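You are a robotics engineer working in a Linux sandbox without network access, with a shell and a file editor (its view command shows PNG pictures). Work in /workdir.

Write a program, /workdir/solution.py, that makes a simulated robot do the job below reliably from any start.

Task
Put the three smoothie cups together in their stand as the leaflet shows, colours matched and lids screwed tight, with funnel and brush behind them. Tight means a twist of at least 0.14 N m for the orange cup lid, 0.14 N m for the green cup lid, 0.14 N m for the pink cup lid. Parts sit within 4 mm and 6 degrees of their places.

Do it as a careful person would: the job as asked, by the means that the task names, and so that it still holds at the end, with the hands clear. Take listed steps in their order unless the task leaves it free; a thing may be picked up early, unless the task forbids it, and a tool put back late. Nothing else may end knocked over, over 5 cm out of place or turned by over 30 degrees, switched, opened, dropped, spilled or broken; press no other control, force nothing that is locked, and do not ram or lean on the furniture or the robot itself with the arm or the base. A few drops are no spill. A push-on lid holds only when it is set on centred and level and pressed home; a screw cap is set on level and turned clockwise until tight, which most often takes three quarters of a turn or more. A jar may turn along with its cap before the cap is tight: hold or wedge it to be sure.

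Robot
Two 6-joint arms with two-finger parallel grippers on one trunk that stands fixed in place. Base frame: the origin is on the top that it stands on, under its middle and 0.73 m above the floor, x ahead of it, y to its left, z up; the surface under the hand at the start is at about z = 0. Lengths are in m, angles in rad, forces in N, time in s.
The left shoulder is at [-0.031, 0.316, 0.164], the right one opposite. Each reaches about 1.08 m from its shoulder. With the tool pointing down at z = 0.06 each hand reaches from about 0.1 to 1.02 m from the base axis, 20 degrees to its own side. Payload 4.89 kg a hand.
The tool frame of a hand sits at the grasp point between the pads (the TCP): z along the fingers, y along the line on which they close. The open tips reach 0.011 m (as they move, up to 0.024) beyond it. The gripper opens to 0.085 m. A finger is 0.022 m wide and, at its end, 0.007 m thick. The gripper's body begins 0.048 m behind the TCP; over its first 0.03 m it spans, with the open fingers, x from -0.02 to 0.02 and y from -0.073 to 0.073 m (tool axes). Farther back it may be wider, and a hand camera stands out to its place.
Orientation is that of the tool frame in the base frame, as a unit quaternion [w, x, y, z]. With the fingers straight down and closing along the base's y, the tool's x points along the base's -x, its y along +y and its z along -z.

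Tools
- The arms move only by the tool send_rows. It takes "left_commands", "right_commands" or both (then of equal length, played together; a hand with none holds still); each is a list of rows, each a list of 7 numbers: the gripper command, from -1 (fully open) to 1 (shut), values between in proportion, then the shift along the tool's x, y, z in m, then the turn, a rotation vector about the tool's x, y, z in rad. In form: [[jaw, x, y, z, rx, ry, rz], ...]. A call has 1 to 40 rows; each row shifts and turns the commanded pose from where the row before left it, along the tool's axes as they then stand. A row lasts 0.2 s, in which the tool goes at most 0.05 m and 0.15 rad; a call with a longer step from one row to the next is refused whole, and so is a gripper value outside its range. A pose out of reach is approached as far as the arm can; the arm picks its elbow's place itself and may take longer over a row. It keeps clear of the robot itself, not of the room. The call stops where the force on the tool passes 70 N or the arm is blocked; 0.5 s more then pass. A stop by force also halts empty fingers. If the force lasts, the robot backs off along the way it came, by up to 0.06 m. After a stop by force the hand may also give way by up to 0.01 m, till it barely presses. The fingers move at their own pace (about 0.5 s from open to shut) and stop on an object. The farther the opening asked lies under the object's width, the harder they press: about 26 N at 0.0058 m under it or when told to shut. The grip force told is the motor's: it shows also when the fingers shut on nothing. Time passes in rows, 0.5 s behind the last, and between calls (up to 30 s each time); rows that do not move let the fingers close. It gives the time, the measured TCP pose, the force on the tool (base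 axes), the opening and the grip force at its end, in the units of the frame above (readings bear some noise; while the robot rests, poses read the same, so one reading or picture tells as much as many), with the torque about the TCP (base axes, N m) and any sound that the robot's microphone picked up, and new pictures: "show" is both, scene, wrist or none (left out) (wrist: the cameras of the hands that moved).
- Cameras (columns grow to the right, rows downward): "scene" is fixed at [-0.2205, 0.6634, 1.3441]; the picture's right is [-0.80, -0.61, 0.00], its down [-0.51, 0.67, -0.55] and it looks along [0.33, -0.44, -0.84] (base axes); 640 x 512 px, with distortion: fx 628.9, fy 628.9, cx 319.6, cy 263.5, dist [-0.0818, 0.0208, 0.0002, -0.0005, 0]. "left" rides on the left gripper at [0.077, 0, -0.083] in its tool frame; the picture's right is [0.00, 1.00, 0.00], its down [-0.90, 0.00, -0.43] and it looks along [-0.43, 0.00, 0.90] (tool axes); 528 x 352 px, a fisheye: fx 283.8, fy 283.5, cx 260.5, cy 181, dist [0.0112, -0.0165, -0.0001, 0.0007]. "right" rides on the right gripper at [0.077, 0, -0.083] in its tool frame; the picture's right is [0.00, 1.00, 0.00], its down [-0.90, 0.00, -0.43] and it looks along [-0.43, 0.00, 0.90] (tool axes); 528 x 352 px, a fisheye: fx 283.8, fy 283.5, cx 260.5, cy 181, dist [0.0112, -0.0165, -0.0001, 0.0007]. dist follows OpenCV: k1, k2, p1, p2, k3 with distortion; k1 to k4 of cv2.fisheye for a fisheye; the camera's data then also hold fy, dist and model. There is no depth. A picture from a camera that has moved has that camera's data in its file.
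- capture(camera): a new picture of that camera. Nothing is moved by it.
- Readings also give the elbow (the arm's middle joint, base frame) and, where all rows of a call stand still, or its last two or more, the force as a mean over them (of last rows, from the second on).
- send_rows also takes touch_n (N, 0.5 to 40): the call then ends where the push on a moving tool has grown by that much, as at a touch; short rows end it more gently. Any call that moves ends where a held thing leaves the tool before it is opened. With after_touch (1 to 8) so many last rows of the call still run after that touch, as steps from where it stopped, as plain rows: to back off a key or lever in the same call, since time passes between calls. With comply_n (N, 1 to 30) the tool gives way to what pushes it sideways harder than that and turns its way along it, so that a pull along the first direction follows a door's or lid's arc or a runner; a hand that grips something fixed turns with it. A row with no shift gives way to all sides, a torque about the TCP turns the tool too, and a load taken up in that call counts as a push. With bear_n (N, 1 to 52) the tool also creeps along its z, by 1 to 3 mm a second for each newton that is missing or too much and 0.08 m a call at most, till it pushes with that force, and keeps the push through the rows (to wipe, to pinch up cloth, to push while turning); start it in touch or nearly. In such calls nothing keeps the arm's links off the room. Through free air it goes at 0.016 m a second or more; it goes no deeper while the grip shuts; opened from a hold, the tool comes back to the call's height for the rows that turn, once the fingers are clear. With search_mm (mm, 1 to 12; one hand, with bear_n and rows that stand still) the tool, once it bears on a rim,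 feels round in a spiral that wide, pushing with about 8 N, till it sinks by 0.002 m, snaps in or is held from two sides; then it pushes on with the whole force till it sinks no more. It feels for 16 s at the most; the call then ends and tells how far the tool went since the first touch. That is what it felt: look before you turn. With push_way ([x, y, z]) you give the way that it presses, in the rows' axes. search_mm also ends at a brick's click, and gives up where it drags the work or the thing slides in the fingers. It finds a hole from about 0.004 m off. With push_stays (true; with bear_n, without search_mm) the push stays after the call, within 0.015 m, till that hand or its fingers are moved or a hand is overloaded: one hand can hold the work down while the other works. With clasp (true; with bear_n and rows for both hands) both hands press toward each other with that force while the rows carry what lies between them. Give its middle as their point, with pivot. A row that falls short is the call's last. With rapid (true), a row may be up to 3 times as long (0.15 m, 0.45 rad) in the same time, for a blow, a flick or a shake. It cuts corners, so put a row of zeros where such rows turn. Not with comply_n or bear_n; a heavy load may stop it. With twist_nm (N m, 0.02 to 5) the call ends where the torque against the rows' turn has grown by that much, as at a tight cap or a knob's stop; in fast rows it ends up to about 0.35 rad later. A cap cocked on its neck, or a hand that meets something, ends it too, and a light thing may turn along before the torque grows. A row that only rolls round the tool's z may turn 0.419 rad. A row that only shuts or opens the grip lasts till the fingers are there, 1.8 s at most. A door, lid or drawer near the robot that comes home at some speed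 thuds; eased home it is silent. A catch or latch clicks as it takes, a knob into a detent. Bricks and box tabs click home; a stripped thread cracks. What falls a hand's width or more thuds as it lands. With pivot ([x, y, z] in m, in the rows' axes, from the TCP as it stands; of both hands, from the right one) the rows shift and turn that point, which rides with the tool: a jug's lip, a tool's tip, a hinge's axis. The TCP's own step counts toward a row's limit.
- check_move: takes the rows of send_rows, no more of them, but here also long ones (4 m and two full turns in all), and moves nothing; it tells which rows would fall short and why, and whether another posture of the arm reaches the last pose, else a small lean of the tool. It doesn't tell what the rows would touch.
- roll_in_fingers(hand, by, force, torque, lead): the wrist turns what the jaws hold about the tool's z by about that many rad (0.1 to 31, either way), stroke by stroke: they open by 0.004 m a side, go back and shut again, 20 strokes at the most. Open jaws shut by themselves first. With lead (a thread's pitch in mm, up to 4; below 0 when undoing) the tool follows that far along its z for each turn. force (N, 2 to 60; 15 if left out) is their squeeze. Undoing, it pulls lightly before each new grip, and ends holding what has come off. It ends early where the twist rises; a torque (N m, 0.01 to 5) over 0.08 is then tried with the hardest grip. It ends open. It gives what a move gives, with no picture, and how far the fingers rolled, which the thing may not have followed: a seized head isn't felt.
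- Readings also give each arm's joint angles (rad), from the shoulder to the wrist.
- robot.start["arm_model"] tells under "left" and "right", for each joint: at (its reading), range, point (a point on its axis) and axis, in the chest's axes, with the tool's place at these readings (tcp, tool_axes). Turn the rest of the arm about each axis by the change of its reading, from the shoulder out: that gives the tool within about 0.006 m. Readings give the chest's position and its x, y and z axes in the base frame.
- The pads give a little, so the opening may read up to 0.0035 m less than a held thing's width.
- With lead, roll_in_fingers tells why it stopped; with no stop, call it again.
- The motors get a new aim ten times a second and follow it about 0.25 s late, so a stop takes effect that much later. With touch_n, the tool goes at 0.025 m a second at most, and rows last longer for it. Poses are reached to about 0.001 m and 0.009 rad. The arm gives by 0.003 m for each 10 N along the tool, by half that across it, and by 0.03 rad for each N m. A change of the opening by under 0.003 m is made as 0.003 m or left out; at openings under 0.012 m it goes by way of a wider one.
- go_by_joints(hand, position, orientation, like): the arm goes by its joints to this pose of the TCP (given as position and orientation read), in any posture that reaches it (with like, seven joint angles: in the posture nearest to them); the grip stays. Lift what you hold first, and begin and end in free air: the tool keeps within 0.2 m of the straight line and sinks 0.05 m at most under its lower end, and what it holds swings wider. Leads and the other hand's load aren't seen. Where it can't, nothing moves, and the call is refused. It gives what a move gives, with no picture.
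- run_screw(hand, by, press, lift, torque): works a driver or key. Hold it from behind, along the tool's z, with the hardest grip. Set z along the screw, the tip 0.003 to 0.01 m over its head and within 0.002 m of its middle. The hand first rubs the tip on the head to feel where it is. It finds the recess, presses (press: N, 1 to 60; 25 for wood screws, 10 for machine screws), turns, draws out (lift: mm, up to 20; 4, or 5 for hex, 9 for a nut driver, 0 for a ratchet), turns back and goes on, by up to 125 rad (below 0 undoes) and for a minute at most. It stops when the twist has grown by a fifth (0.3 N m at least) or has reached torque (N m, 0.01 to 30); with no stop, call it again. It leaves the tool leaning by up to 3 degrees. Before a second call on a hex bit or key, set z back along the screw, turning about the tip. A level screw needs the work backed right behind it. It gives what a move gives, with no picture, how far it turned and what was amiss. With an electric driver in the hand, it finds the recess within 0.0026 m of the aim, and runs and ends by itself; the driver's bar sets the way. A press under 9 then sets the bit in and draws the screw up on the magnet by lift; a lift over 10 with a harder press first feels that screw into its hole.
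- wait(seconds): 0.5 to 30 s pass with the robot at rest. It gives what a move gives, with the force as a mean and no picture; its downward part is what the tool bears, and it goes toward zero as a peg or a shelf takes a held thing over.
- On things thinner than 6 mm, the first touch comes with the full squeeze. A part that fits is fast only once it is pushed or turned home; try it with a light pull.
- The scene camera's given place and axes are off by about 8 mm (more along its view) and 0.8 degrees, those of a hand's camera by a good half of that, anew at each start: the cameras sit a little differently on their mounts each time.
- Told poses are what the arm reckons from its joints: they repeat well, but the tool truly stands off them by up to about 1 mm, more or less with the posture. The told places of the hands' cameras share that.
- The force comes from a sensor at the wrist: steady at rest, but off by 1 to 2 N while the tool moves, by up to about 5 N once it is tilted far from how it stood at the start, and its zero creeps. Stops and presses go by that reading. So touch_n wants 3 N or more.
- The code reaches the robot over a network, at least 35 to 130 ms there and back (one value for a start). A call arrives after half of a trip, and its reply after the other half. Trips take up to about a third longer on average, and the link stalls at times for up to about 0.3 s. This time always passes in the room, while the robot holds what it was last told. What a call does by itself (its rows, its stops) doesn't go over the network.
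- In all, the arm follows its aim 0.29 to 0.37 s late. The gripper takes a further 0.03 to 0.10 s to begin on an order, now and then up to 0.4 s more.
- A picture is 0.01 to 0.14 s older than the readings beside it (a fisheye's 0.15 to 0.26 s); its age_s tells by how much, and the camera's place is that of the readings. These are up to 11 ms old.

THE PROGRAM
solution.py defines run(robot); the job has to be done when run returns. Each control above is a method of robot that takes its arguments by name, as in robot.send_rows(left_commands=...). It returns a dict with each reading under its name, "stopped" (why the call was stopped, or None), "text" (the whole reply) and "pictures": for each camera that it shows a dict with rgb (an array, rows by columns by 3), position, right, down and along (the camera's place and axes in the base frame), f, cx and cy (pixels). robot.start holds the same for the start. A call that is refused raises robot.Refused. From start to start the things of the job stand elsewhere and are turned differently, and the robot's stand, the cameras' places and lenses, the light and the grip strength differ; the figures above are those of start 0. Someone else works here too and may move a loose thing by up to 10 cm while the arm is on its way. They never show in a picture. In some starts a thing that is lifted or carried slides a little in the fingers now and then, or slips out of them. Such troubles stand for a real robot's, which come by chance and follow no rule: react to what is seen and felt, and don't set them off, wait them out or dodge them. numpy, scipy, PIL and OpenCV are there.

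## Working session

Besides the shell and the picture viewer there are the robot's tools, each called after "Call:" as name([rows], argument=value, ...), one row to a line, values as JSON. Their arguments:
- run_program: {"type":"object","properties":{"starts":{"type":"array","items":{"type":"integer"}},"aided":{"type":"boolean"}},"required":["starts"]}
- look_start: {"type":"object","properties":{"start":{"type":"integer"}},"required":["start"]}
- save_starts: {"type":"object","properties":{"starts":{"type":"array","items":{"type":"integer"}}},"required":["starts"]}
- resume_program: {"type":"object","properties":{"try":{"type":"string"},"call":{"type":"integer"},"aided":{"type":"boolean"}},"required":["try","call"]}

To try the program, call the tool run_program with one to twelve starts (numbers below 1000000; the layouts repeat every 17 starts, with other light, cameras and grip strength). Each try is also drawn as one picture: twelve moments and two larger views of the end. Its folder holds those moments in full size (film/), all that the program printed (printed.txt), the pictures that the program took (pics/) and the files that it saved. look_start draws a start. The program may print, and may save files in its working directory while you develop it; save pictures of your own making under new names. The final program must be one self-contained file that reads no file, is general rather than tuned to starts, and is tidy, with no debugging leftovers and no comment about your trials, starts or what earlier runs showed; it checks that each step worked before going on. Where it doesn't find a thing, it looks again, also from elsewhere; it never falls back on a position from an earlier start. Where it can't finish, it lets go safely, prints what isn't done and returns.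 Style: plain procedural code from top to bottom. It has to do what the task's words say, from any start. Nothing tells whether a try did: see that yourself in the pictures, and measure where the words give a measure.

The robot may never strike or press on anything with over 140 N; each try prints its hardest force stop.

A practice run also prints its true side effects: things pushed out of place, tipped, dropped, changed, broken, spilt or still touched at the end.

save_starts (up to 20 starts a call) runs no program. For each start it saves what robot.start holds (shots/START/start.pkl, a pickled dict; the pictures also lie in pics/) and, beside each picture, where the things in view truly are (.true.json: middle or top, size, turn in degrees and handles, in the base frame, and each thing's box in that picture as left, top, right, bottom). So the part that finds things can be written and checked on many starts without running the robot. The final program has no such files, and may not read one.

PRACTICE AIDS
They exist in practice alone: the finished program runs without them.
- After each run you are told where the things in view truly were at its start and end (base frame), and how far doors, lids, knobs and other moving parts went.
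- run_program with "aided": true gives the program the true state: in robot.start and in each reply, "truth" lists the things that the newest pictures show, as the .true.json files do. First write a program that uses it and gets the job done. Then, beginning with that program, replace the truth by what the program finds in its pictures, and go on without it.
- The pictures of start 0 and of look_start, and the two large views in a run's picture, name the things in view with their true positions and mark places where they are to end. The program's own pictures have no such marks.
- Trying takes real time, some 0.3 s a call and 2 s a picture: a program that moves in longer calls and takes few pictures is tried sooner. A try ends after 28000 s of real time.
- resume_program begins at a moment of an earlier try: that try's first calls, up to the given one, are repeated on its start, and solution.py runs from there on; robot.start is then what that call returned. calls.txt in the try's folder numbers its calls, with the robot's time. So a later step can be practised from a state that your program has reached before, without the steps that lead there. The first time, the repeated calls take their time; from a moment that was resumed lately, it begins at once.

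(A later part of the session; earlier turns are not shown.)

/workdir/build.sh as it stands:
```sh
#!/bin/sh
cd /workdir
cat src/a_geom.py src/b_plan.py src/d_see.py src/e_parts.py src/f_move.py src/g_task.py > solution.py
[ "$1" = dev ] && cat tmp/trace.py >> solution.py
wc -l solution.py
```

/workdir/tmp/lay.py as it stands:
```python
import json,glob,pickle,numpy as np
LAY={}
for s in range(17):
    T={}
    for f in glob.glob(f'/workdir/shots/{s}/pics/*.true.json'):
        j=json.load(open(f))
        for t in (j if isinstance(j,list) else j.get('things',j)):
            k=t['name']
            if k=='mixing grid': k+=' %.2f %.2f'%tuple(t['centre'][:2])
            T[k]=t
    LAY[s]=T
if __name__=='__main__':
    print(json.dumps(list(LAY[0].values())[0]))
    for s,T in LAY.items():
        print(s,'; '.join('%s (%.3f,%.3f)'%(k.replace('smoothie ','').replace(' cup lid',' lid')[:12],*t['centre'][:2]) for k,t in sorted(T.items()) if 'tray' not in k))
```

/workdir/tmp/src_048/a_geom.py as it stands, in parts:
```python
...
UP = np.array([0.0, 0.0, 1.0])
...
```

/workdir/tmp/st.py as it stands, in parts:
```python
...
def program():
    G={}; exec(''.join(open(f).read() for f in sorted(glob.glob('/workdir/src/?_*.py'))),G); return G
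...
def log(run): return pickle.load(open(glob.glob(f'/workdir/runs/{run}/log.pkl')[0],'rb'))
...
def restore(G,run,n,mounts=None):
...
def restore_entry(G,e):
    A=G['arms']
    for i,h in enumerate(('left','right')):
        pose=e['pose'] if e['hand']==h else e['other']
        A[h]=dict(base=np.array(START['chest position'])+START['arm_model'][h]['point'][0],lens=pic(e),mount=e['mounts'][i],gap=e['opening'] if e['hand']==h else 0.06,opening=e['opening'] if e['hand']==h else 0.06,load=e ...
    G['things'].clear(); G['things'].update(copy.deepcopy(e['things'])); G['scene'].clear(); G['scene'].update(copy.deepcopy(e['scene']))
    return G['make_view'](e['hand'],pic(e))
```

Call:
run_program(starts=[1022], aided=true)

```text
start 1022: the program ran to its end; ended at 796 s after 484 calls; force stops 0; side effects: none; picture: runs/049_start1022/film.png
truly, at the start (base frame, m): smoothie cup stand middle [0.247, -0.002, 0.026], turned -93.0 degrees; orange smoothie cup middle [0.39, 0.294, 0.063], turned 87.0 degrees; mixing grid middle [0.305, 0.425, 0.021], turned -90.0 degrees; orange smoothie straw middle [0.225, -0.233, 0.091], turned -92.0 degrees; green smoothie cup middle [0.413, 0.196, 0.063], turned -79.0 degrees; mixing grid middle [0.089, 0.254, 0.016], turned 61.0 degrees; green smoothie straw middle [0.221, -0.373, 0.091], turned -92.0 degrees; pink smoothie cup middle [0.405, 0.415, 0.063], turned -90.0 degrees; mixing grid middle [0.305, 0.295, 0.021], turned -90.0 degrees; pink smoothie straw middle [0.223, -0.303, 0.091], turned -92.0 degrees; filling funnel middle [0.25, 0.215, 0.032], turned -90.0 degrees; straw brush middle [0.219, -0.443, 0.082], turned -92.0 degrees; orange cup lid middle [0.338, -0.458, 0.024], turned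 -150.0 degrees; green cup lid middle [0.33, -0.237, 0.024], turned -92.0 degrees; pink cup lid middle [0.377, -0.343, 0.024], turned -92.0 degrees; smoothie cup parts tray middle [0.33, 0.315, 0.005], turned -90.0 degrees
truly, at the end (base frame, m): smoothie cup stand middle [0.247, -0.002, 0.026], turned -93.0 degrees; orange smoothie cup middle [0.236, 0.09, 0.073], turned 44.0 degrees; mixing grid middle [0.237, 0.09, 0.123], turned -147.0 degrees; orange smoothie straw middle [0.236, 0.089, 0.107], turned -46.0 degrees; green smoothie cup middle [0.231, 0.0, 0.073], turned -174.0 degrees; mixing grid middle [0.227, -0.089, 0.123], turned 81.0 degrees; green smoothie straw middle [0.231, -0.001, 0.107], turned -62.0 degrees; pink smoothie cup middle [0.226, -0.09, 0.073], turned -131.0 degrees; mixing grid middle [0.232, 0.001, 0.123], turned -133.0 degrees; pink smoothie straw middle [0.226, -0.091, 0.107], turned -61.0 degrees; filling funnel middle [0.303, 0.041, 0.042], turned -107.0 degrees; straw brush middle [0.298, -0.049, 0.092], turned -61.0 degrees; orange cup lid middle [0.236, 0.09, 0.137], turned 138.0 degrees; green cup lid middle [0.231, 0.0, 0.137], turned -165.0 degrees; pink cup lid middle [0.226, -0.09, 0.137], turned -118.0 degrees; juicing machine fittings tray middle [0.568, -0.318, 0.745], turned 90.0 degrees
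All parts are in place and the lids are tight.
t 796 calls 484 views 114 slid:funnel:[-2, 0, -4] | slid:cup:[3, 0, -2] | STOP#145:stopped in row 5 (left hand):  | travel@view_seat green cup | view_seat@put_in_seat green cup | put_in_seat@seat_part green cup | again:green cup:True | slid:cup:[-5, 0, -9] | slid:cup:[1, 0, -2] | slid:grid:[1, 0, -3] | slid:lid:[-2, 0, 1]
```

```bash
cd /workdir && ./build.sh && grep -n "brush\|calibrate" runs/049_start1022/trace.txt | cut -c1-170 | head -30
```

```text
1745 solution.py
32:  calibrate (view0,view1,view2,view3,view4,view5) -> 0.921  3.2s
76:  calibrate (view0,view1,view2,view3,view4,view5,view6) -> 0.746  3.8s
96:    find_part (view0,view1,view2,view3,view4,view5,view6) brush [0.2479 -0.0028 0.0000] 1 -> (0.253,[0.2185 -0.4428 0.0050])  1.7s
104:    find_part (view12) brush [0.2185 -0.4428 0.0050] 0.220 -> (0.125,[0.2693 -0.3570 0.0050])  0.3s
112:    find_part (view13) brush [0.2479 -0.0028 0.0000] 0.220 -> (0.205,[0.3933 -0.1520 0.0000])  0.4s
120:    find_part (view14) brush [0.3933 -0.1520 0.0000] 0.220 -> (0.122,[0.4586 -0.0862 0.0050])  0.3s
128:    find_part (view15) brush [0.1200 0.2200 0.0200] 0.220 -> (0.261,[0.0370 0.0765 0.0050])  0.3s
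136:    find_part (view16) brush [0.0370 0.0765 0.0050] 0.220 -> (0.242,[0.0098 0.0547 0.0050])  0.2s
144:    find_part (view17) brush [0.1200 -0.2600 0.0200] 0.220 -> (0.229,[0.2190 -0.4507 0.0000])  0.3s
152:    find_part (view18) brush [0.1200 0.3800 0.0200] 0.220 -> (0.251,[0.1156 0.4747 0.0000])  0.3s
160:    find_part (view19) brush [0.1156 0.4747 0.0000] 0.220 -> (0.270,[0.0562 0.4806 0.0000])  0.3s
168:    find_part (view20) brush [0.0562 0.4806 0.0000] 0.220 -> (0.212,[0.0056 0.6808 0.0050])  0.3s
178:    find_part (view21) brush [0.2600 -0.4200 0.0200] 0.220 -> (0.146,[0.3502 -0.3081 0.0050])  0.4s
186:    find_part (view22) brush [0.1200 -0.4200 0.0200] 0.220 -> (0.364,[0.2186 -0.4431 0.0050])  0.2s
189:    fit_holder (view22) brush -> [0.2187 -0.4435 0.0050]  0.1s
264:seat_part brush
265:  plan_transfer brush [0.2960 -0.0488 0.0150] 0.036 () -> ((right,-0.600,0.262,0.785),M)  0.3s
267:  take brush right -0.600 0.262
273:    find_part (view29) brush [0.2187 -0.4435 0.0050] 0.012 -> (0.459,[0.2186 -0.4431 0.0050])  0.1s
276:    fit_holder (view29) brush -> [0.2183 -0.4434 0.0050]  0.1s
290:    fit_held (view30) brush ([-0.0419 0.0004 0.0746],[0.5612 -0.0031 -0.8277]) (0,0,0,0.025,0.025,0) 0 ((0.225,-0.234,0.005,0.000,0.000,1.000,0.045),(0.225,-0.234,0.0
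293:  put_in_seat brush right 0.785
294:    view_seat brush right 0.785
303:      fit_held (view31) brush ([-0.0419 0.0004 0.0746],[0.5605 -0.0013 -0.8281]) (0.001,0.001,0,0,0.010,0) 0.074 -> (0.725,([-0.0421 0.0003 0.0745],[0.5604 -0.0013 -0
304:      fit_held (view31) brush ([-0.0421 0.0003 0.0745],[0.5604 -0.0013 -0.8282]) (0,0.000,0.015,0,0.160,0) 0.074 -> (0.936,([-0.0428 0.0005 0.0763],[0.5559 -0.0013 -0
305:    carried_hold (view31) brush ([-0.0419 0.0004 0.0746],[0.5605 -0.0013 -0.8281]) -> ([-0.0428 0.0005 0.0763],[0.5559 -0.0013 -0.8312])  0.1s
313:      fit_held (view31,view32) brush ([-0.0428 0.0005 0.0763],[0.5559 -0.0013 -0.8312]) (0.001,0.001,0,0,0.010,0) 0.076 -> (0.923,([-0.0427 0.0005 0.0763],[0.5555 -0.
314:      fit_held (view31,view32) brush ([-0.0427 0.0005 0.0763],[0.5555 -0.0013 -0.8315]) (0,0.000,0.015,0,0.160,0) 0.076 -> (0.929,([-0.0427 0.0005 0.0763],[0.5557 -0.
315:    carried_hold (view31,view32) brush ([-0.0428 0.0005 0.0763],[0.5559 -0.0013 -0.8312]) -> ([-0.0427 0.0005 0.0763],[0.5555 -0.0013 -0.8315])  0.2s
325:  check_seated brush (view33)
```

```bash
cd /workdir && md5sum solution.py && cat runs/048_start1022/pics/003_left.json | head -c 600; echo; grep -n "def fit_holder" -A14 src/e_parts.py | cut -d- -f2-; grep -n "^WALLS" -A8 src/d_see.py | cut -d- -f2-; grep -n "^def look(" -A10 src/f_move.py | cut -d- -f2-
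cat > tmp/replay.py <<'E'
"""replays the survey of a clean run from its saved pictures"""
import sys,glob,json,pickle; sys.path.insert(0,'tmp')
import st,numpy as np,cv2
from scipy.spatial.transform import Rotation
def load(p):
    d=json.load(open(p[:-3]+'json')); d['rgb']=cv2.imread(p)[...,::-1].copy(); return d
def replay(run,G):
    files=[p for p in sorted(glob.glob(f'runs/{run}/pics/*.png')) if 'scene' not in p]
    class Robot:
        def __init__(S):
            S.start=dict(st.START); S.start['pictures']={h:load(f'runs/{run}/pics/000_{h}.png') for h in ('left','right')}; S.P={}; S.gap={}; S.files=files[2:]
            for h in ('left','right'): S.set(h,S.start['pictures'][h]); S.gap[h]=0.085
            S.start.update({k:v for k,v in S.reply().items() if k!='pictures'})
        def set(S,h,d):
            R=Rotation.from_matrix(np.column_stack([d[k] for k in ('right','down','along')])).as_matrix()@G['CAMERA_AXES'].T; S.P[h]=np.array(d['position'])-R@G['CAMERA_AT'],R
        def reply(S):
            r={'stopped':None,'pictures':{}}
            for h in S.P:
                x,y,z,w=Rotation.from_matrix(S.P[h][1]).as_quat(); r.update({h+'_position':S.P[h][0].tolist(),h+'_orientation':[w,x,y,z],h+'_finger_gap':S.gap[h],h+'_force':[0,0,0]})
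            return r
        def capture(S,camera):
            p=S.files.pop(0); d=load(p); before=S.P[camera][0]; S.set(camera,d)
            if camera not in p or np.linalg.norm(before-S.P[camera][0])>0.02: print('diverged at',p)
            r=S.reply(); r['pictures'][camera]=d; return r
        def send_rows(S,**k):
            h='left' if 'left_commands' in k else 'right'; S.P[h]=G['arms'][h]['aim']
            for r in k[h+'_commands']: p,R=S.P[h]; S.P[h]=(p+R@r[1:4],R@Rotation.from_rotvec(r[4:]).as_matrix())
            S.gap[h]=0.085*(1-r[0])/2; return S.reply()
    robot=Robot(); G['prepare'](robot); return G['survey'](robot)
if __name__=='__main__':
    G=st.program(); fp=G['find_part']
    def spy(v,name,*a):
        r=fp(v,name,*a)
        if name=='brush': print(len(v),'views: brush',round(r[0],3),r[1] is not None and r[1].round(3))
        return r
    G['find_part']=spy; print(replay(sys.argv[1],G),G['things']['brush']['foot'])
E
OMP_NUM_THREADS=1 timeout 300 python3 tmp/replay.py 048_start1022 2>&1 | tail -12
```

```text
e1ea2385046ce8eda8309f2e9fc359c7  solution.py
{"position": [0.3822, 0.2408, 0.462], "right": [0.0024, 1.0, -0.0009], "down": [0.9887, -0.0025, -0.1499], "along": [-0.1499, -0.0005, -0.9887], "f": 283.8, "cx": 260.5, "cy": 181.0, "fy": 283.5, "dist": [0.0112, -0.0165, -0.0001, 0.0007], "model": "fisheye", "age_s": 0.22}
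182:def fit_holder(views, name):
    """Where the holder of a straw or of the brush stands. Seen from above, it tells the place better than the part."""
    kind, foot = things[name]['kind'], things[name]['foot'] * [1, 1, 0] + TRAY_Z * UP
    fitted = foot
    for reach in (0.013, 0.002):
        fitted, _, share = fit_pose(views, 'holder', fitted, np.eye(3), [reach, reach, 0, 0, 0, 0], part_tubes(kind, fitted))
    return fitted if share > 0.44 else foot


def fit_held(views, kind, hold, reach, pivot=0.0, tubes=()):
    """Fits a held part near its hold. Returns the share of its outline that was found, and the hold that fits."""
    p, R = views[-1]['p'], views[-1]['R']
    views = [dict(views[-1], image=view['image'], load=[]) for view in views]
    ahead = unit(np.cross([0, 1, 0], hold[1]))
    frame = np.column_stack([ahead, np.cross(hold[1], ahead), hold[1]])
109:WALLS = {'cup': [(0.08, 0.112, 0.0325, 0.0325)], 'grid': [(0.008, 0.03, 0.011, 0.011)],
         'lying cup': [(0.08, 0.112, 0.0325, 0.0325), (0.053, 0.073, 0.0335, 0.0335), (0.003, 0.04, 0.0297, 0.0297)],
         'lying funnel': [(0.001, 0.019, 0.0163, 0.0168), (0.021, 0.046, 0.0172, 0.0286)],
         'straw': [(0.003, 0.17, 0.0056, 0.0056)], 'brush': [(0.003, 0.085, 0.0059, 0.0059), (0.116, 0.152, 0.005, 0.005)]}
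DOTS = tuple((along, -0.065) for along, _ in RINGS)
ON_STAND = [('ring', at) for at in RINGS] + [('dot', at) for at in DOTS] + [('peg', PEG), ('socket', SOCKET)]


def outline_of(kind, eye):
52:def look(robot, hand, gap=None):
    """Sets the fingers, lets the hand come to rest and returns the view of its camera."""
    set_gap(robot, hand, arms[hand]['gap'] if gap is None else gap)
    view = make_view(hand, robot.capture(camera=hand)['pictures'][hand])
    arms[hand]['aim'] = view['p'], view['R']
    return view


def travel(robot, hand, goal):
    """Takes the hand to these joint angles. Returns whether it got there.

                              ~~~~~~^^^^^^^^^^^^^^^
  File "/workdir/tmp/replay.py", line 29, in replay
    robot=Robot(); G['prepare'](robot); return G['survey'](robot)
                                               ~~~~~~~~~~~^^^^^^^
  File "<string>", line 1284, in survey
  File "<string>", line 1254, in look_for
  File "<string>", line 1197, in look_at
  File "<string>", line 1177, in look_from
  File "<string>", line 1140, in look
  File "/workdir/tmp/replay.py", line 22, in capture
    p=S.files.pop(0); d=load(p); before=S.P[camera][0]; S.set(camera,d)
IndexError: pop from empty list
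```

```bash
cd /workdir && OMP_NUM_THREADS=1 timeout 300 python3 tmp/replay.py 048_start1022 2>&1 | grep "views: brush\|diverged" | head -14; python3 - <<'E'
import glob,json,numpy as np
for p in sorted(glob.glob('runs/048_start1022/pics/0[3-6]*.json')):
    d=json.load(open(p)); c=np.array(d['position']); a=np.array(d['along']); print(p[-14:],c,(c-a*c[2]/a[2]).round(3))
E
```

```text
12 views: brush 0.27 [ 0.221 -0.442  0.005]
1 views: brush 0.163 [ 0.252 -0.553  0.005]
diverged at runs/048_start1022/pics/054_left.png
1 views: brush 0.202 [ 0.164 -0.555  0.   ]
diverged at runs/048_start1022/pics/058_right.png
1 views: brush 0.149 [ 0.137 -0.654  0.   ]
diverged at runs/048_start1022/pics/062_left.png
1 views: brush 0.22 [ 0.161 -0.137  0.005]
diverged at runs/048_start1022/pics/066_left.png
1 views: brush 0.197 [0.079 0.074 0.005]
diverged at runs/048_start1022/pics/071_left.png
1 views: brush 0.18 [0.134 0.188 0.   ]
diverged at runs/048_start1022/pics/076_left.png
1 views: brush 0.215 [0.134 0.123 0.   ]
030_right.json [ 0.1912 -0.0595  0.3505] [0.253 0.002 0.   ]
034_right.json [0.2069 0.0665 0.3504] [ 0.251 -0.01  -0.   ]
/039_left.json [0.3242 0.0185 0.3494] [ 0.239 -0.003  0.   ]
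/043_left.json [0.1913 0.054  0.3507] [ 0.253 -0.009  0.   ]
/047_left.json [ 0.2067 -0.0719  0.3504] [0.25  0.005 0.   ]
051_right.json [ 0.3249 -0.3367  0.2851] [ 0.216 -0.444  0.   ]
/054_left.json [ 0.2084 -0.0683  0.3107] [ 0.248 -0.003  0.   ]
058_right.json [ 0.3877 -0.0713  0.3156] [ 0.389 -0.15   0.   ]
/062_left.json [0.1185 0.1421 0.3319] [0.118 0.225 0.   ]
/066_left.json [0.1093 0.1707 0.3593] [0.087 0.258 0.   ]
```

```bash
cd /workdir && cat > tmp/t_br3.py <<'E'
import sys; sys.path.insert(0,'tmp')
import st,replay,numpy as np,cv2
G=st.program(); st.restore(G,'049_start1022',15); d=replay.load('runs/048_start1022/pics/062_left.png')
R=replay.Rotation.from_matrix(np.column_stack([d[k] for k in ('right','down','along')])).as_matrix()@G['CAMERA_AXES'].T
G['arms']['left']['pose']=np.array(d['position'])-R@G['CAMERA_AT'],R
v=G['make_view']('left',d); s,f=G['find_part']([v],'brush',np.array([0.12,0.22,0.02]),0.22); print(s,f)
im=d['rgb'][...,::-1].copy()
for u in G['project'](v,f+np.array([0,0.05,0.1,0.154])[:,None]*G['UP']): cv2.circle(im,tuple(u.astype(int).tolist()),3,(0,0,255),1)
cv2.imwrite('tmp/a.png',np.hstack([im,replay.load('runs/048_start1022/pics/051_right.png')['rgb'][...,::-1]]))
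E
python3 tmp/t_br3.py
cat > tmp/t_br4.py <<'E'
import sys,glob,os,pickle; sys.path.insert(0,'tmp')
import st, numpy as np
G=st.program(); part=int(sys.argv[1]); out=[]; UP=G['UP']
runs=[os.path.basename(os.path.dirname(p)) for p in sorted(glob.glob('runs/0[34]*/log.pkl'))]
runs=[r for r in runs if len(st.log(r))>60][part::2]
fs=G['fit_standing']; seen=[]
def spy(v,n,level,r): o=fs(v,n,level,r); seen.append((v,level,o)); return o
G['fit_standing']=spy
for run in runs:
    L=st.log(run); S=[n for n,e in enumerate(L) if e['tag'].startswith('survey')]; ref=L[S[-1]+1]
    true=ref['things']['brush']['foot']; hover=[n for n,e in enumerate(L) if e['tag']=='seat_part brush/take brush'][:1]
    views={}
    for n in S+hover:
        e=dict(L[n],mounts=ref['mounts'],things=ref['things'],scene=ref['scene']); views[n]=st.restore_entry(G,e)
    G['things']['brush']['foot']=None
    for k in ('funnel',*G['GRIDS']): G['things'][k]['foot']=None
    sets=[('all',[views[n] for n in S[:12]],G['on_stand']((0,0),0),1)]
    for n in S[:6]+S[12:]:
        c,ax=G['camera_of'](views[n]); sets.append((n,[views[n]],np.clip(c-ax[:,2]*c[2]/ax[2,2],[0.1,-0.55,0],[0.5,0.7,0]),0.22))
    sets+=[('hover',[views[n]],true,0.012) for n in hover]
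    for tag,vs,c,rad in sets:
        seen.clear(); G['find_part'](vs,'brush',c,rad)
        cells=G['cells_round'](c,rad+0.05)+0.005*UP; m=G['part_map'](vs,cells,'brush')
        for near,level,(share,f) in list(seen):
            colour=m.ravel()[G['level_distance'](cells,level).argmin()]
            if colour*share<0.12: continue
            G['things']['brush']['foot']=None
            f0=f*[1,1,0]+0.005*UP; hf=f0
            for reach in (0.013,0.002): hf,_,hs=G['fit_pose'](near,'holder',hf,np.eye(3),[reach,reach,0,0,0,0],G['part_tubes']('brush',hf))
            dark=np.median([G['sample'](v['image'],G['project'](v,f+np.linspace(0.052,0.085,8)[:,None]*UP)).mean()/np.median(v['image']) for v in near])
            out.append(dict(run=run,tag=tag,pos=G['level_distance'](f,true)<0.016,colour=colour,share=share,holder=hs,dark=dark,f=f))
pickle.dump(out,open(f'tmp/br{part}.pkl','wb'))
E
export OMP_NUM_THREADS=1; timeout 560 python3 tmp/t_br4.py 0 & timeout 560 python3 tmp/t_br4.py 1; wait; ls tmp/br?.pkl
```

```text
0.27201199118692587 [0.03518465 0.07630074 0.005     ]
tmp/br1.pklTraceback (most recent call last):
  File "/workdir/tmp/t_br4.py", line 10, in <module>
    L=st.log(run); S=[n for n,e in enumerate(L) if e['tag'].startswith('survey')]; ref=L[S[-1]+1]
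                                                                                         ~^^^^
IndexError: list index out of range
```

View /workdir/tmp/a.png

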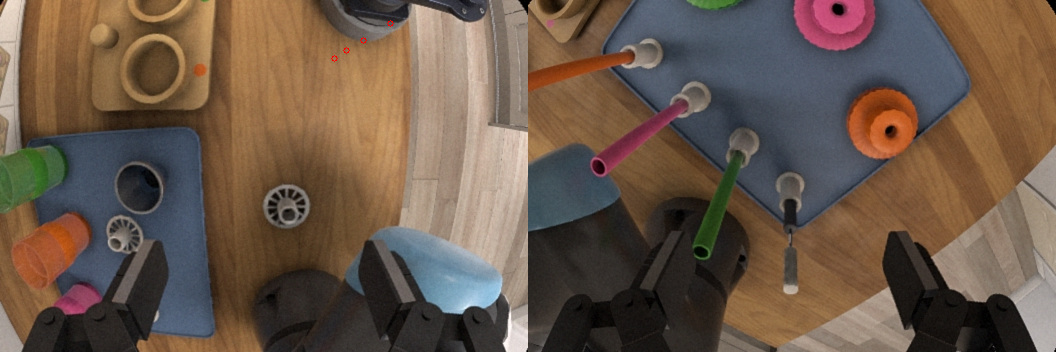

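```bash
cd /workdir && sed -i 's/runs=\[r for r in runs if len(st.log(r))>60\]\[part::2\]/runs=[r for r in runs if len(st.log(r))>60][part::2]; runs=[r for r in runs if st.log(r)[0]["tag"].startswith("survey")]/' tmp/t_br4.py && OMP_NUM_THREADS=1 timeout 560 python3 tmp/t_br4.py 0; cat > tmp/t_br5.py <<'E'
import pickle,numpy as np
np.set_printoptions(precision=2,suppress=True,linewidth=200)
D=pickle.load(open('tmp/br0.pkl','rb'))+pickle.load(open('tmp/br1.pkl','rb'))
print(len({d['run'] for d in D}),'runs')
for label,sel in (('true all',lambda d:d['pos'] and d['tag']=='all'),('true single',lambda d:d['pos'] and d['tag'] not in('all','hover')),('true hover',lambda d:d['pos'] and d['tag']=='hover'),('false',lambda d:not d['pos'])):
    x=[d for d in D if sel(d)]; print(label,len(x))
    for k,f in dict(now=lambda d:d['colour']*d['share'],colour=lambda d:d['colour'],share=lambda d:d['share'],holder=lambda d:d['holder'],dark=lambda d:d['dark']).items(): print('  %7s'%k,np.percentile([f(d) for d in x],[0,2,10,50,90,98,100]))
E
python3 tmp/t_br5.py
```

```text
47 runs
true all 94
      now [0.29 0.34 0.39 0.53 0.64 0.66 0.67]
   colour [0.37 0.38 0.48 0.61 0.7  0.73 0.75]
    share [0.63 0.68 0.76 0.9  0.95 0.97 0.98]
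   holder [0.58 0.65 0.8  0.93 0.96 0.98 0.98]
     dark [0.36 0.36 0.38 0.43 0.47 0.55 0.57]
true single 178
      now [0.26 0.38 0.46 0.57 0.69 0.73 0.76]
   colour [0.35 0.44 0.51 0.64 0.72 0.75 0.79]
    share [0.73 0.77 0.83 0.93 0.99 1.   1.  ]
   holder [0.58 0.74 0.87 0.93 0.97 0.99 1.  ]
     dark [0.35 0.37 0.4  0.43 0.47 0.53 0.92]
true hover 94
      now [0.29 0.32 0.41 0.58 0.69 0.78 0.85]
   colour [0.45 0.56 0.59 0.75 0.85 0.87 0.88]
    share [0.55 0.57 0.62 0.79 0.87 0.98 1.  ]
   holder [0.47 0.48 0.5  0.58 0.73 0.79 0.82]
     dark [1.04 1.21 1.44 2.23 2.88 3.15 3.26]
false 1597
      now [0.12 0.13 0.14 0.19 0.24 0.27 0.38]
   colour [0.22 0.32 0.36 0.46 0.55 0.6  0.66]
    share [0.23 0.28 0.32 0.41 0.51 0.6  0.75]
   holder [0.   0.03 0.09 0.22 0.36 0.52 0.72]
     dark [0.14 0.43 0.59 0.95 1.32 1.74 2.3 ]
```

```bash
cd /workdir && cat >> tmp/t_br5.py <<'E'
print()
for k,f in dict(now=lambda d:d['colour']*d['share'],csh=lambda d:d['colour']*d['share']*d['holder'],rsh=lambda d:d['colour']**.5*d['share']*d['holder'],sh=lambda d:d['share']*d['holder']).items():
    best=lambda sel:np.array(list({(d['run'],d['tag']):0 for d in D if sel(d)} and [max(f(e) for e in D if sel(e) and (e['run'],e['tag'])==key) for key in {(d['run'],d['tag']) for d in D if sel(d)}]))
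    print(k,'true',np.sort(best(lambda d:d['pos'] and d['tag']!='hover'))[:5],'hover',np.sort(best(lambda d:d['pos'] and d['tag']=='hover'))[:5],'false',np.sort(best(lambda d:not d['pos']))[-8:])
f=lambda d:d['colour']**.5*d['share']*d['holder']
for d in sorted([d for d in D if not d['pos']],key=f)[-6:]: print(round(f(d),2),d['run'],d['tag'],d['f'].round(3),np.array([d[k] for k in ('colour','share','holder','dark')]))
E
python3 tmp/t_br5.py | tail -11; grep -n "fit_holder" src/*.py tmp/fake.py | cut -c1-160
```

```text
now true [0.27 0.3  0.35 0.38 0.39] hover [0.29 0.34 0.35 0.4  0.46] false [0.3  0.31 0.31 0.31 0.31 0.31 0.34 0.38]
csh true [0.23 0.25 0.27 0.28 0.3 ] hover [0.19 0.2  0.21 0.21 0.23] false [0.14 0.15 0.15 0.15 0.18 0.19 0.2  0.2 ]
rsh true [0.32 0.37 0.38 0.42 0.45] hover [0.25 0.26 0.26 0.28 0.29] false [0.21 0.21 0.22 0.24 0.28 0.3  0.3  0.31]
sh true [0.46 0.47 0.5  0.6  0.61] hover [0.3  0.32 0.32 0.33 0.33] false [0.32 0.32 0.34 0.4  0.41 0.45 0.48 0.5 ]
0.28 049_start1022 23 [0.08 0.27 0.01] [0.41 0.69 0.63 1.73]
0.29 046_start158 13 [0.27 0.41 0.01] [0.37 0.73 0.65 0.56]
0.3 046_start158 12 [0.11 0.27 0.01] [0.44 0.63 0.72 0.14]
0.3 046_start158 12 [0.11 0.27 0.  ] [0.44 0.66 0.69 0.14]
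0.3 046_start158 13 [0.27 0.41 0.  ] [0.37 0.73 0.68 0.55]
0.31 049_start1022 23 [0.08 0.27 0.  ] [0.41 0.75 0.64 1.78]
src/e_parts.py:182:def fit_holder(views, name):
src/g_task.py:26:            thing['foot'] = thing['holder'] = fit_holder(best_views(views, foot + 0.1 * UP, 3) or views, name)
tmp/fake.py:29:def fit_holder(views,name): return things[name]['foot']
```

```bash
cd /workdir && md5sum solution.py tmp/solution_048.py && diff -rq src tmp/src_048; wc -l src/*.py; sed -n 150,260p src/e_parts.py
```

```text
e1ea2385046ce8eda8309f2e9fc359c7  solution.py
e1ea2385046ce8eda8309f2e9fc359c7  tmp/solution_048.py
  267 src/a_geom.py
  239 src/b_plan.py
  306 src/d_see.py
  273 src/e_parts.py
  114 src/f_move.py
  546 src/g_task.py
 1745 total
    across, along = (np.linalg.norm(sample(view['image'], pixels + way) - sample(view['image'], pixels - way), axis=1)
                     for way in (1.3 * normals, 1.3 * normals[:, ::-1] * [1, -1]))
    clear, z = np.maximum(across - along, 0) / (across + 8), points[:, 2]
    lines = [(z >= low) & (z <= high) & (side * points[:, 1] > 0)
             for low, high, _, _ in WALLS['lying funnel'] for side in (-1, 1)]
    lines += [z == height for height, _, _ in CIRCLES['lying funnel']]
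    return np.prod([clear[line].sum() / max(line.sum(), 6) for line in lines]) ** (1 / len(lines))


def find_lying_funnel(views, name, centre, radius):
    """The same as for a cup; but the funnel mirrors the colours round it, and so is known by its profile."""
    view, middle, foot, axis = views[-1], height_of('funnel') / 2, things[name]['foot'], things[name]['axis']
    guesses = []
    if foot is not None and lying(axis):
        guesses.append((foot + middle * axis, tool_down(np.arctan2(axis[1], axis[0]), np.arccos(-axis[2]))))
    cells = cells_round(centre, radius + 0.08) + 0.028 * UP
    frames = tool_down(YAWS, 0 * YAWS + np.pi / 2 + 0.28)
    scores = profile_map(view, cells, frames) * (level_distance(cells, centre) < radius + middle)
    for _ in range(4):
        turn, row, column = np.unravel_index(scores.argmax(), scores.shape)
        guesses.append((cells[row, column], frames[turn]))
        scores[np.cos(YAWS - YAWS[turn]) > 0.8] *= level_distance(cells, cells[row, column]) > 0.02
    best = 0, None, UP
    for place, frame in guesses:
        foot, frame, share = fit_pose([view], 'lying funnel', place - middle * frame[:, 2], frame,
                                      [0.002, 0.005, 0.009, 0.15, 0.15, 0], (), middle)
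        sure = share * profile_clearness(view, foot, frame) ** 2
        if sure > best[0] and level_distance(foot, centre) < radius:
            best = sure, foot, frame[:, 2]
    return best


def fit_holder(views, name):
    """Where the holder of a straw or of the brush stands. Seen from above, it tells the place better than the part."""
    kind, foot = things[name]['kind'], things[name]['foot'] * [1, 1, 0] + TRAY_Z * UP
    fitted = foot
    for reach in (0.013, 0.002):
        fitted, _, share = fit_pose(views, 'holder', fitted, np.eye(3), [reach, reach, 0, 0, 0, 0], part_tubes(kind, fitted))
    return fitted if share > 0.44 else foot


def fit_held(views, kind, hold, reach, pivot=0.0, tubes=()):
    """Fits a held part near its hold. Returns the share of its outline that was found, and the hold that fits."""
    p, R = views[-1]['p'], views[-1]['R']
    views = [dict(views[-1], image=view['image'], load=[]) for view in views]
    ahead = unit(np.cross([0, 1, 0], hold[1]))
    frame = np.column_stack([ahead, np.cross(hold[1], ahead), hold[1]])
    foot, frame, share = fit_pose(views, kind, p + R @ hold[0], R @ frame, reach, tubes, pivot)
    return share, (R.T @ (foot - p), R.T @ frame[:, 2])


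def gripped_hold(view, name):
    """The hold on a part that has just been gripped where it stands."""
    kind, foot, axis = (things[name][key] for key in ('kind', 'foot', 'axis'))
    hold = view['R'].T @ (foot - view['p']), view['R'].T @ axis
    reach = [0, 0, 0, 0.025, 0.025, 0] if kind in THIN else [0.004, 0.004, 0, 0, 0, 0]
    share, fitted = fit_held([view], kind, hold, reach, 0, obstacles([name]))
    return fitted if share > 0.4 else hold


def carried_hold(views, kind, hold):
    """The hold as the views show it: as it was, unless a slide and tilt between the pads fit clearly better."""
    pivot = ((finger_reach(GRIP[kind][0]) - 0.011) * UP - hold[0]) @ hold[1]
    kept = fit_held(views, kind, hold, [0.0005, 0.0005, 0, 0, 0.01, 0], pivot)
    slid = fit_held(views, kind, kept[1], [0 if kind in THIN else 0.003, 0.0003, 0.015, 0, 0.16, 0], pivot)
    return slid[1] if slid[0] > kept[0] + 0.1 else kept[1]


def move_stand(stand):
    """Gives the stand a new pose; what is seated in it goes along."""
    (old_origin, old_frame), (origin, frame) = stand_pose(scene['stand']), stand_pose(stand)
    for thing in things.values():
        if thing['seated']:
            thing['foot'] = origin + frame @ old_frame.T @ (thing['foot'] - old_origin)
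    scene['stand'] = stand


def refit_stand(views):
    """Fits the stand where it was, or else wherever the last view shows it. Returns whether it was found."""
    before = scene['stand']
    for anywhere in (False, True):
        move_stand(spot_stand(views[-1])[1] if anywhere else before)
        reach = [0.012, 0.012, 0, 0, 0, 0.06]
        origin, frame, share = fit_pose(views, 'stand', *stand_pose(scene['stand']), reach, obstacles(['stand']))
        if share > (0.5 if anywhere else 0.38):
            move_stand(np.array([origin[0], origin[1], np.arctan2(frame[1, 0], frame[0, 0])]))
            return True
    move_stand(before)
    return False


def bore_shows(view, foot):
    """Whether the view shows the dark bore at the top of a straw that stands here."""
    rings = foot + height_of('straw') * UP + np.array([0.002, 0.009])[:, None, None] * heading(YAWS)
    inside, around = sample(view['image'], project(view, rings)).mean((1, 2))
    return inside < 0.72 * around


def refit_seated(views, name):
    """Fits a part in its seat. Returns whether it is there."""
    thing = things[name]
    share, foot = fit_standing(views, name, thing['foot'], 0.004)
    there = share > 0.45
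    if thing['kind'] == 'straw':  # An empty lid has edges much like a straw's.
        there = there and level_distance(foot, thing['foot']) < 0.003 and bore_shows(views[-1], foot)
    if there:
        thing['foot'] = foot
    return there


def find_leaflet(views):
```

```bash
cd /workdir && sed -n 1,140p src/g_task.py
```

```text
# ---------------------------------------------------------------- finding the things

# How well colour and outline have to fit for a part to count as found.
SURE = {'cup': 0.18, 'grid': 0.3, 'lid': 0.4, 'funnel': 0.3, 'straw': 0.25, 'brush': 0.28,
        'lying cup': 0.62, 'lying funnel': 0.22, 'lying straw': 0.41}
FIND_LYING = {'cup': find_lying_cup, 'funnel': find_lying_funnel, 'straw': find_lying_straw}
# The left hand's first poses (x, y, z, yaw, pitch); the right hand's are their mirror image.
OVERVIEWS = ((0.4, 0.24, 0.35, 0, -0.6), (0.36, 0.25, 0.36, 1.57, -0.2), (0.38, 0.2, 0.34, -1.3, -0.2))
LOOKOUTS = [np.array([x, y, 0.02]) for x in (0.12, 0.26, 0.4) for y in np.arange(-0.58, 0.75, 0.16)]


def spot_part(views, name, centre, radius, enough=1.0):
    """Notes a loose part's place if the views show it within this circle. Returns how sure they are, and where."""
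    thing, kind = things[name], things[name]['kind']
    fit, foot = find_part(views, name, centre, radius)
    sure, axis = fit / SURE[kind], UP
    if kind in FIND_LYING and sure < 1 and (thing['foot'] is None or lying(thing['axis'])):
        fit, *pose = FIND_LYING[kind](views, name, centre, radius)
        if fit / SURE['lying ' + kind] > sure:
            sure, (foot, axis) = fit / SURE['lying ' + kind], pose
    if sure >= enough:
        thing.update(foot=foot, axis=axis)
        if kind in THIN and not lying(axis):
            thing['foot'] = thing['holder'] = fit_holder(best_views(views, foot + 0.1 * UP, 3) or views, name)
    return sure, foot


def still_there(view, name):
    """Refines the place of a loose part. Returns whether the view shows it where it was."""
    return spot_part([view], name, things[name]['foot'], 0.012, enough=0.75)[0] >= 0.75


def look_for(robot, names, near, views, radius):
    """Finds these parts in the views, else from above doubtful places, else all over the table. Returns whether it did."""

    def covered(point):
        return any(unit(camera_of(view)[0] - point)[2] > 0.9 for view in best_views(views, point, len(views)))

    places = [near * [1, 1, 0]] + sorted(LOOKOUTS, key=lambda point: 0.4 * covered(point) + np.linalg.norm(point - near))
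    visited = []
    while True:
        for name in names:
            if things[name]['foot'] is None and views:
                sure, foot = spot_part(views, name, near, radius)
                if 0.55 < sure < 1:
                    places.insert(0, foot)
        places = [place for place in places if all(np.linalg.norm(place - other) > 0.04 for other in visited)]
        found = all(things[name]['foot'] is not None for name in names)
        if found or not places:
            return found
        near, radius = places[0], 0.22
        visited.append(near)
        views = look_at(robot, near, 0.32)


def survey(robot):
    """Finds the stand, the cameras' seats, the leaflet and the parts. Returns the rings' colours, or None.

    Until the tall things are known, the hands stay high and the shoulders don't swing over the trays.
    """
    scene.update(floor=0.18, leaflet=(0.44, 0.1, 0.4))
    for hand in HANDS:
        arms[hand]['least_pan'] = min(joints_now(hand)[0] - 0.02, -0.1)
    views = []
    for hand, out in (('left', 1), ('right', -1)):
        for x, y, z, yaw, pitch in OVERVIEWS:
            views += look_from(robot, hand, np.array([x, out * y, z]), tool_down(out * yaw, pitch))
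    for y in (0.1, -0.05, 0.25, -0.2, 0.4):
        if calibrate(views) > 0.5:
            break
        views += look_at(robot, np.array([0.3, y, 0.03]), 0.32)
    else:
        return None
    for hand, out in (('right', -1), ('left', 1)):
        for yaw in (-2.6, -0.7, 1.2):
            views += look_at(robot, on_stand((0, 0), 0.03), 0.28, [hand], out * yaw)
    if calibrate(views) < 0.5:
        return None
    find_leaflet(views)
    look_for(robot, [name for name in things if name not in ('funnel', *GRIDS)], on_stand((0, 0), 0), views, 1)
    for hand in HANDS:
        arms[hand]['least_pan'] = -np.pi
    found = look_for(robot, list(things), on_stand((0, 0), 0), views, 1)
    scene['floor'] = 0
    return ring_colours(views) if found else None


def find_again(robot, name, near, view):
    """Searches for a part that isn't where it was thought to be. Returns whether it was found."""
    things[name].update(foot=None, seated=False)
    scene['floor'] = 0.13
    found = look_for(robot, [name], near, [view], 0.13)
    scene['floor'] = 0
    return found


# ---------------------------------------------------------------- taking and placing

# Where a part is held while its seat is looked at: (back, aside) from the seat.
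BESIDE_SEAT = ((0.055, 0.055), (0.055, -0.055), (0, 0.07), (0, -0.07), (-0.055, 0.055), (-0.055, -0.055),
               (0.08, 0), (-0.08, 0), (0.1, 0.06), (0.1, -0.06), (0.16, 0))


def holding(hand, kind):
    return abs(arms[hand]['opening'] - GRIP[kind][0]) < 0.004


def let_go(robot, hand, gap, rise):
    arms[hand]['load'] = None
    set_gap(robot, hand, gap)
    move_by(robot, hand, rise * UP)


def release(robot, hand):
    """Opens the fingers just enough to free the held part, and raises them above it."""
    kind = arms[hand]['load'][0]
    let_go(robot, hand, release_gap(kind), hover_rise(kind))


def lower_to_touch(robot, hand):
    """Lowers the held part straight down until it rests on something."""
    p, R = arms[hand]['aim']
    move_by(robot, hand, -((p + R @ arms[hand]['load'][1][0])[2] + 0.01) * UP, step=0.005, touch_n=5)


def descend(robot, name, hand, p, R):
    """Lowers the open fingers round a part, down to a touch if it lies flat. Returns whether they got there."""
    if not lies_flat(name):
        return move_straight(robot, hand, p, R, step=0.005, touch_n=8)
    move_straight(robot, hand, p - 2 * TRAY_Z * UP, R, step=0.005, touch_n=5)
    move_by(robot, hand, 0.002 * UP)
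    higher = arms[hand]['pose'][0][2] - p[2] - 0.001
    things[name]['foot'] = things[name]['foot'] + higher * UP
    return higher < 0.02


def take(robot, name, hand, pitch, yaw):
    """Picks a part up. Returns whether the hand holds it; if not, the part's place has been looked up anew."""
```

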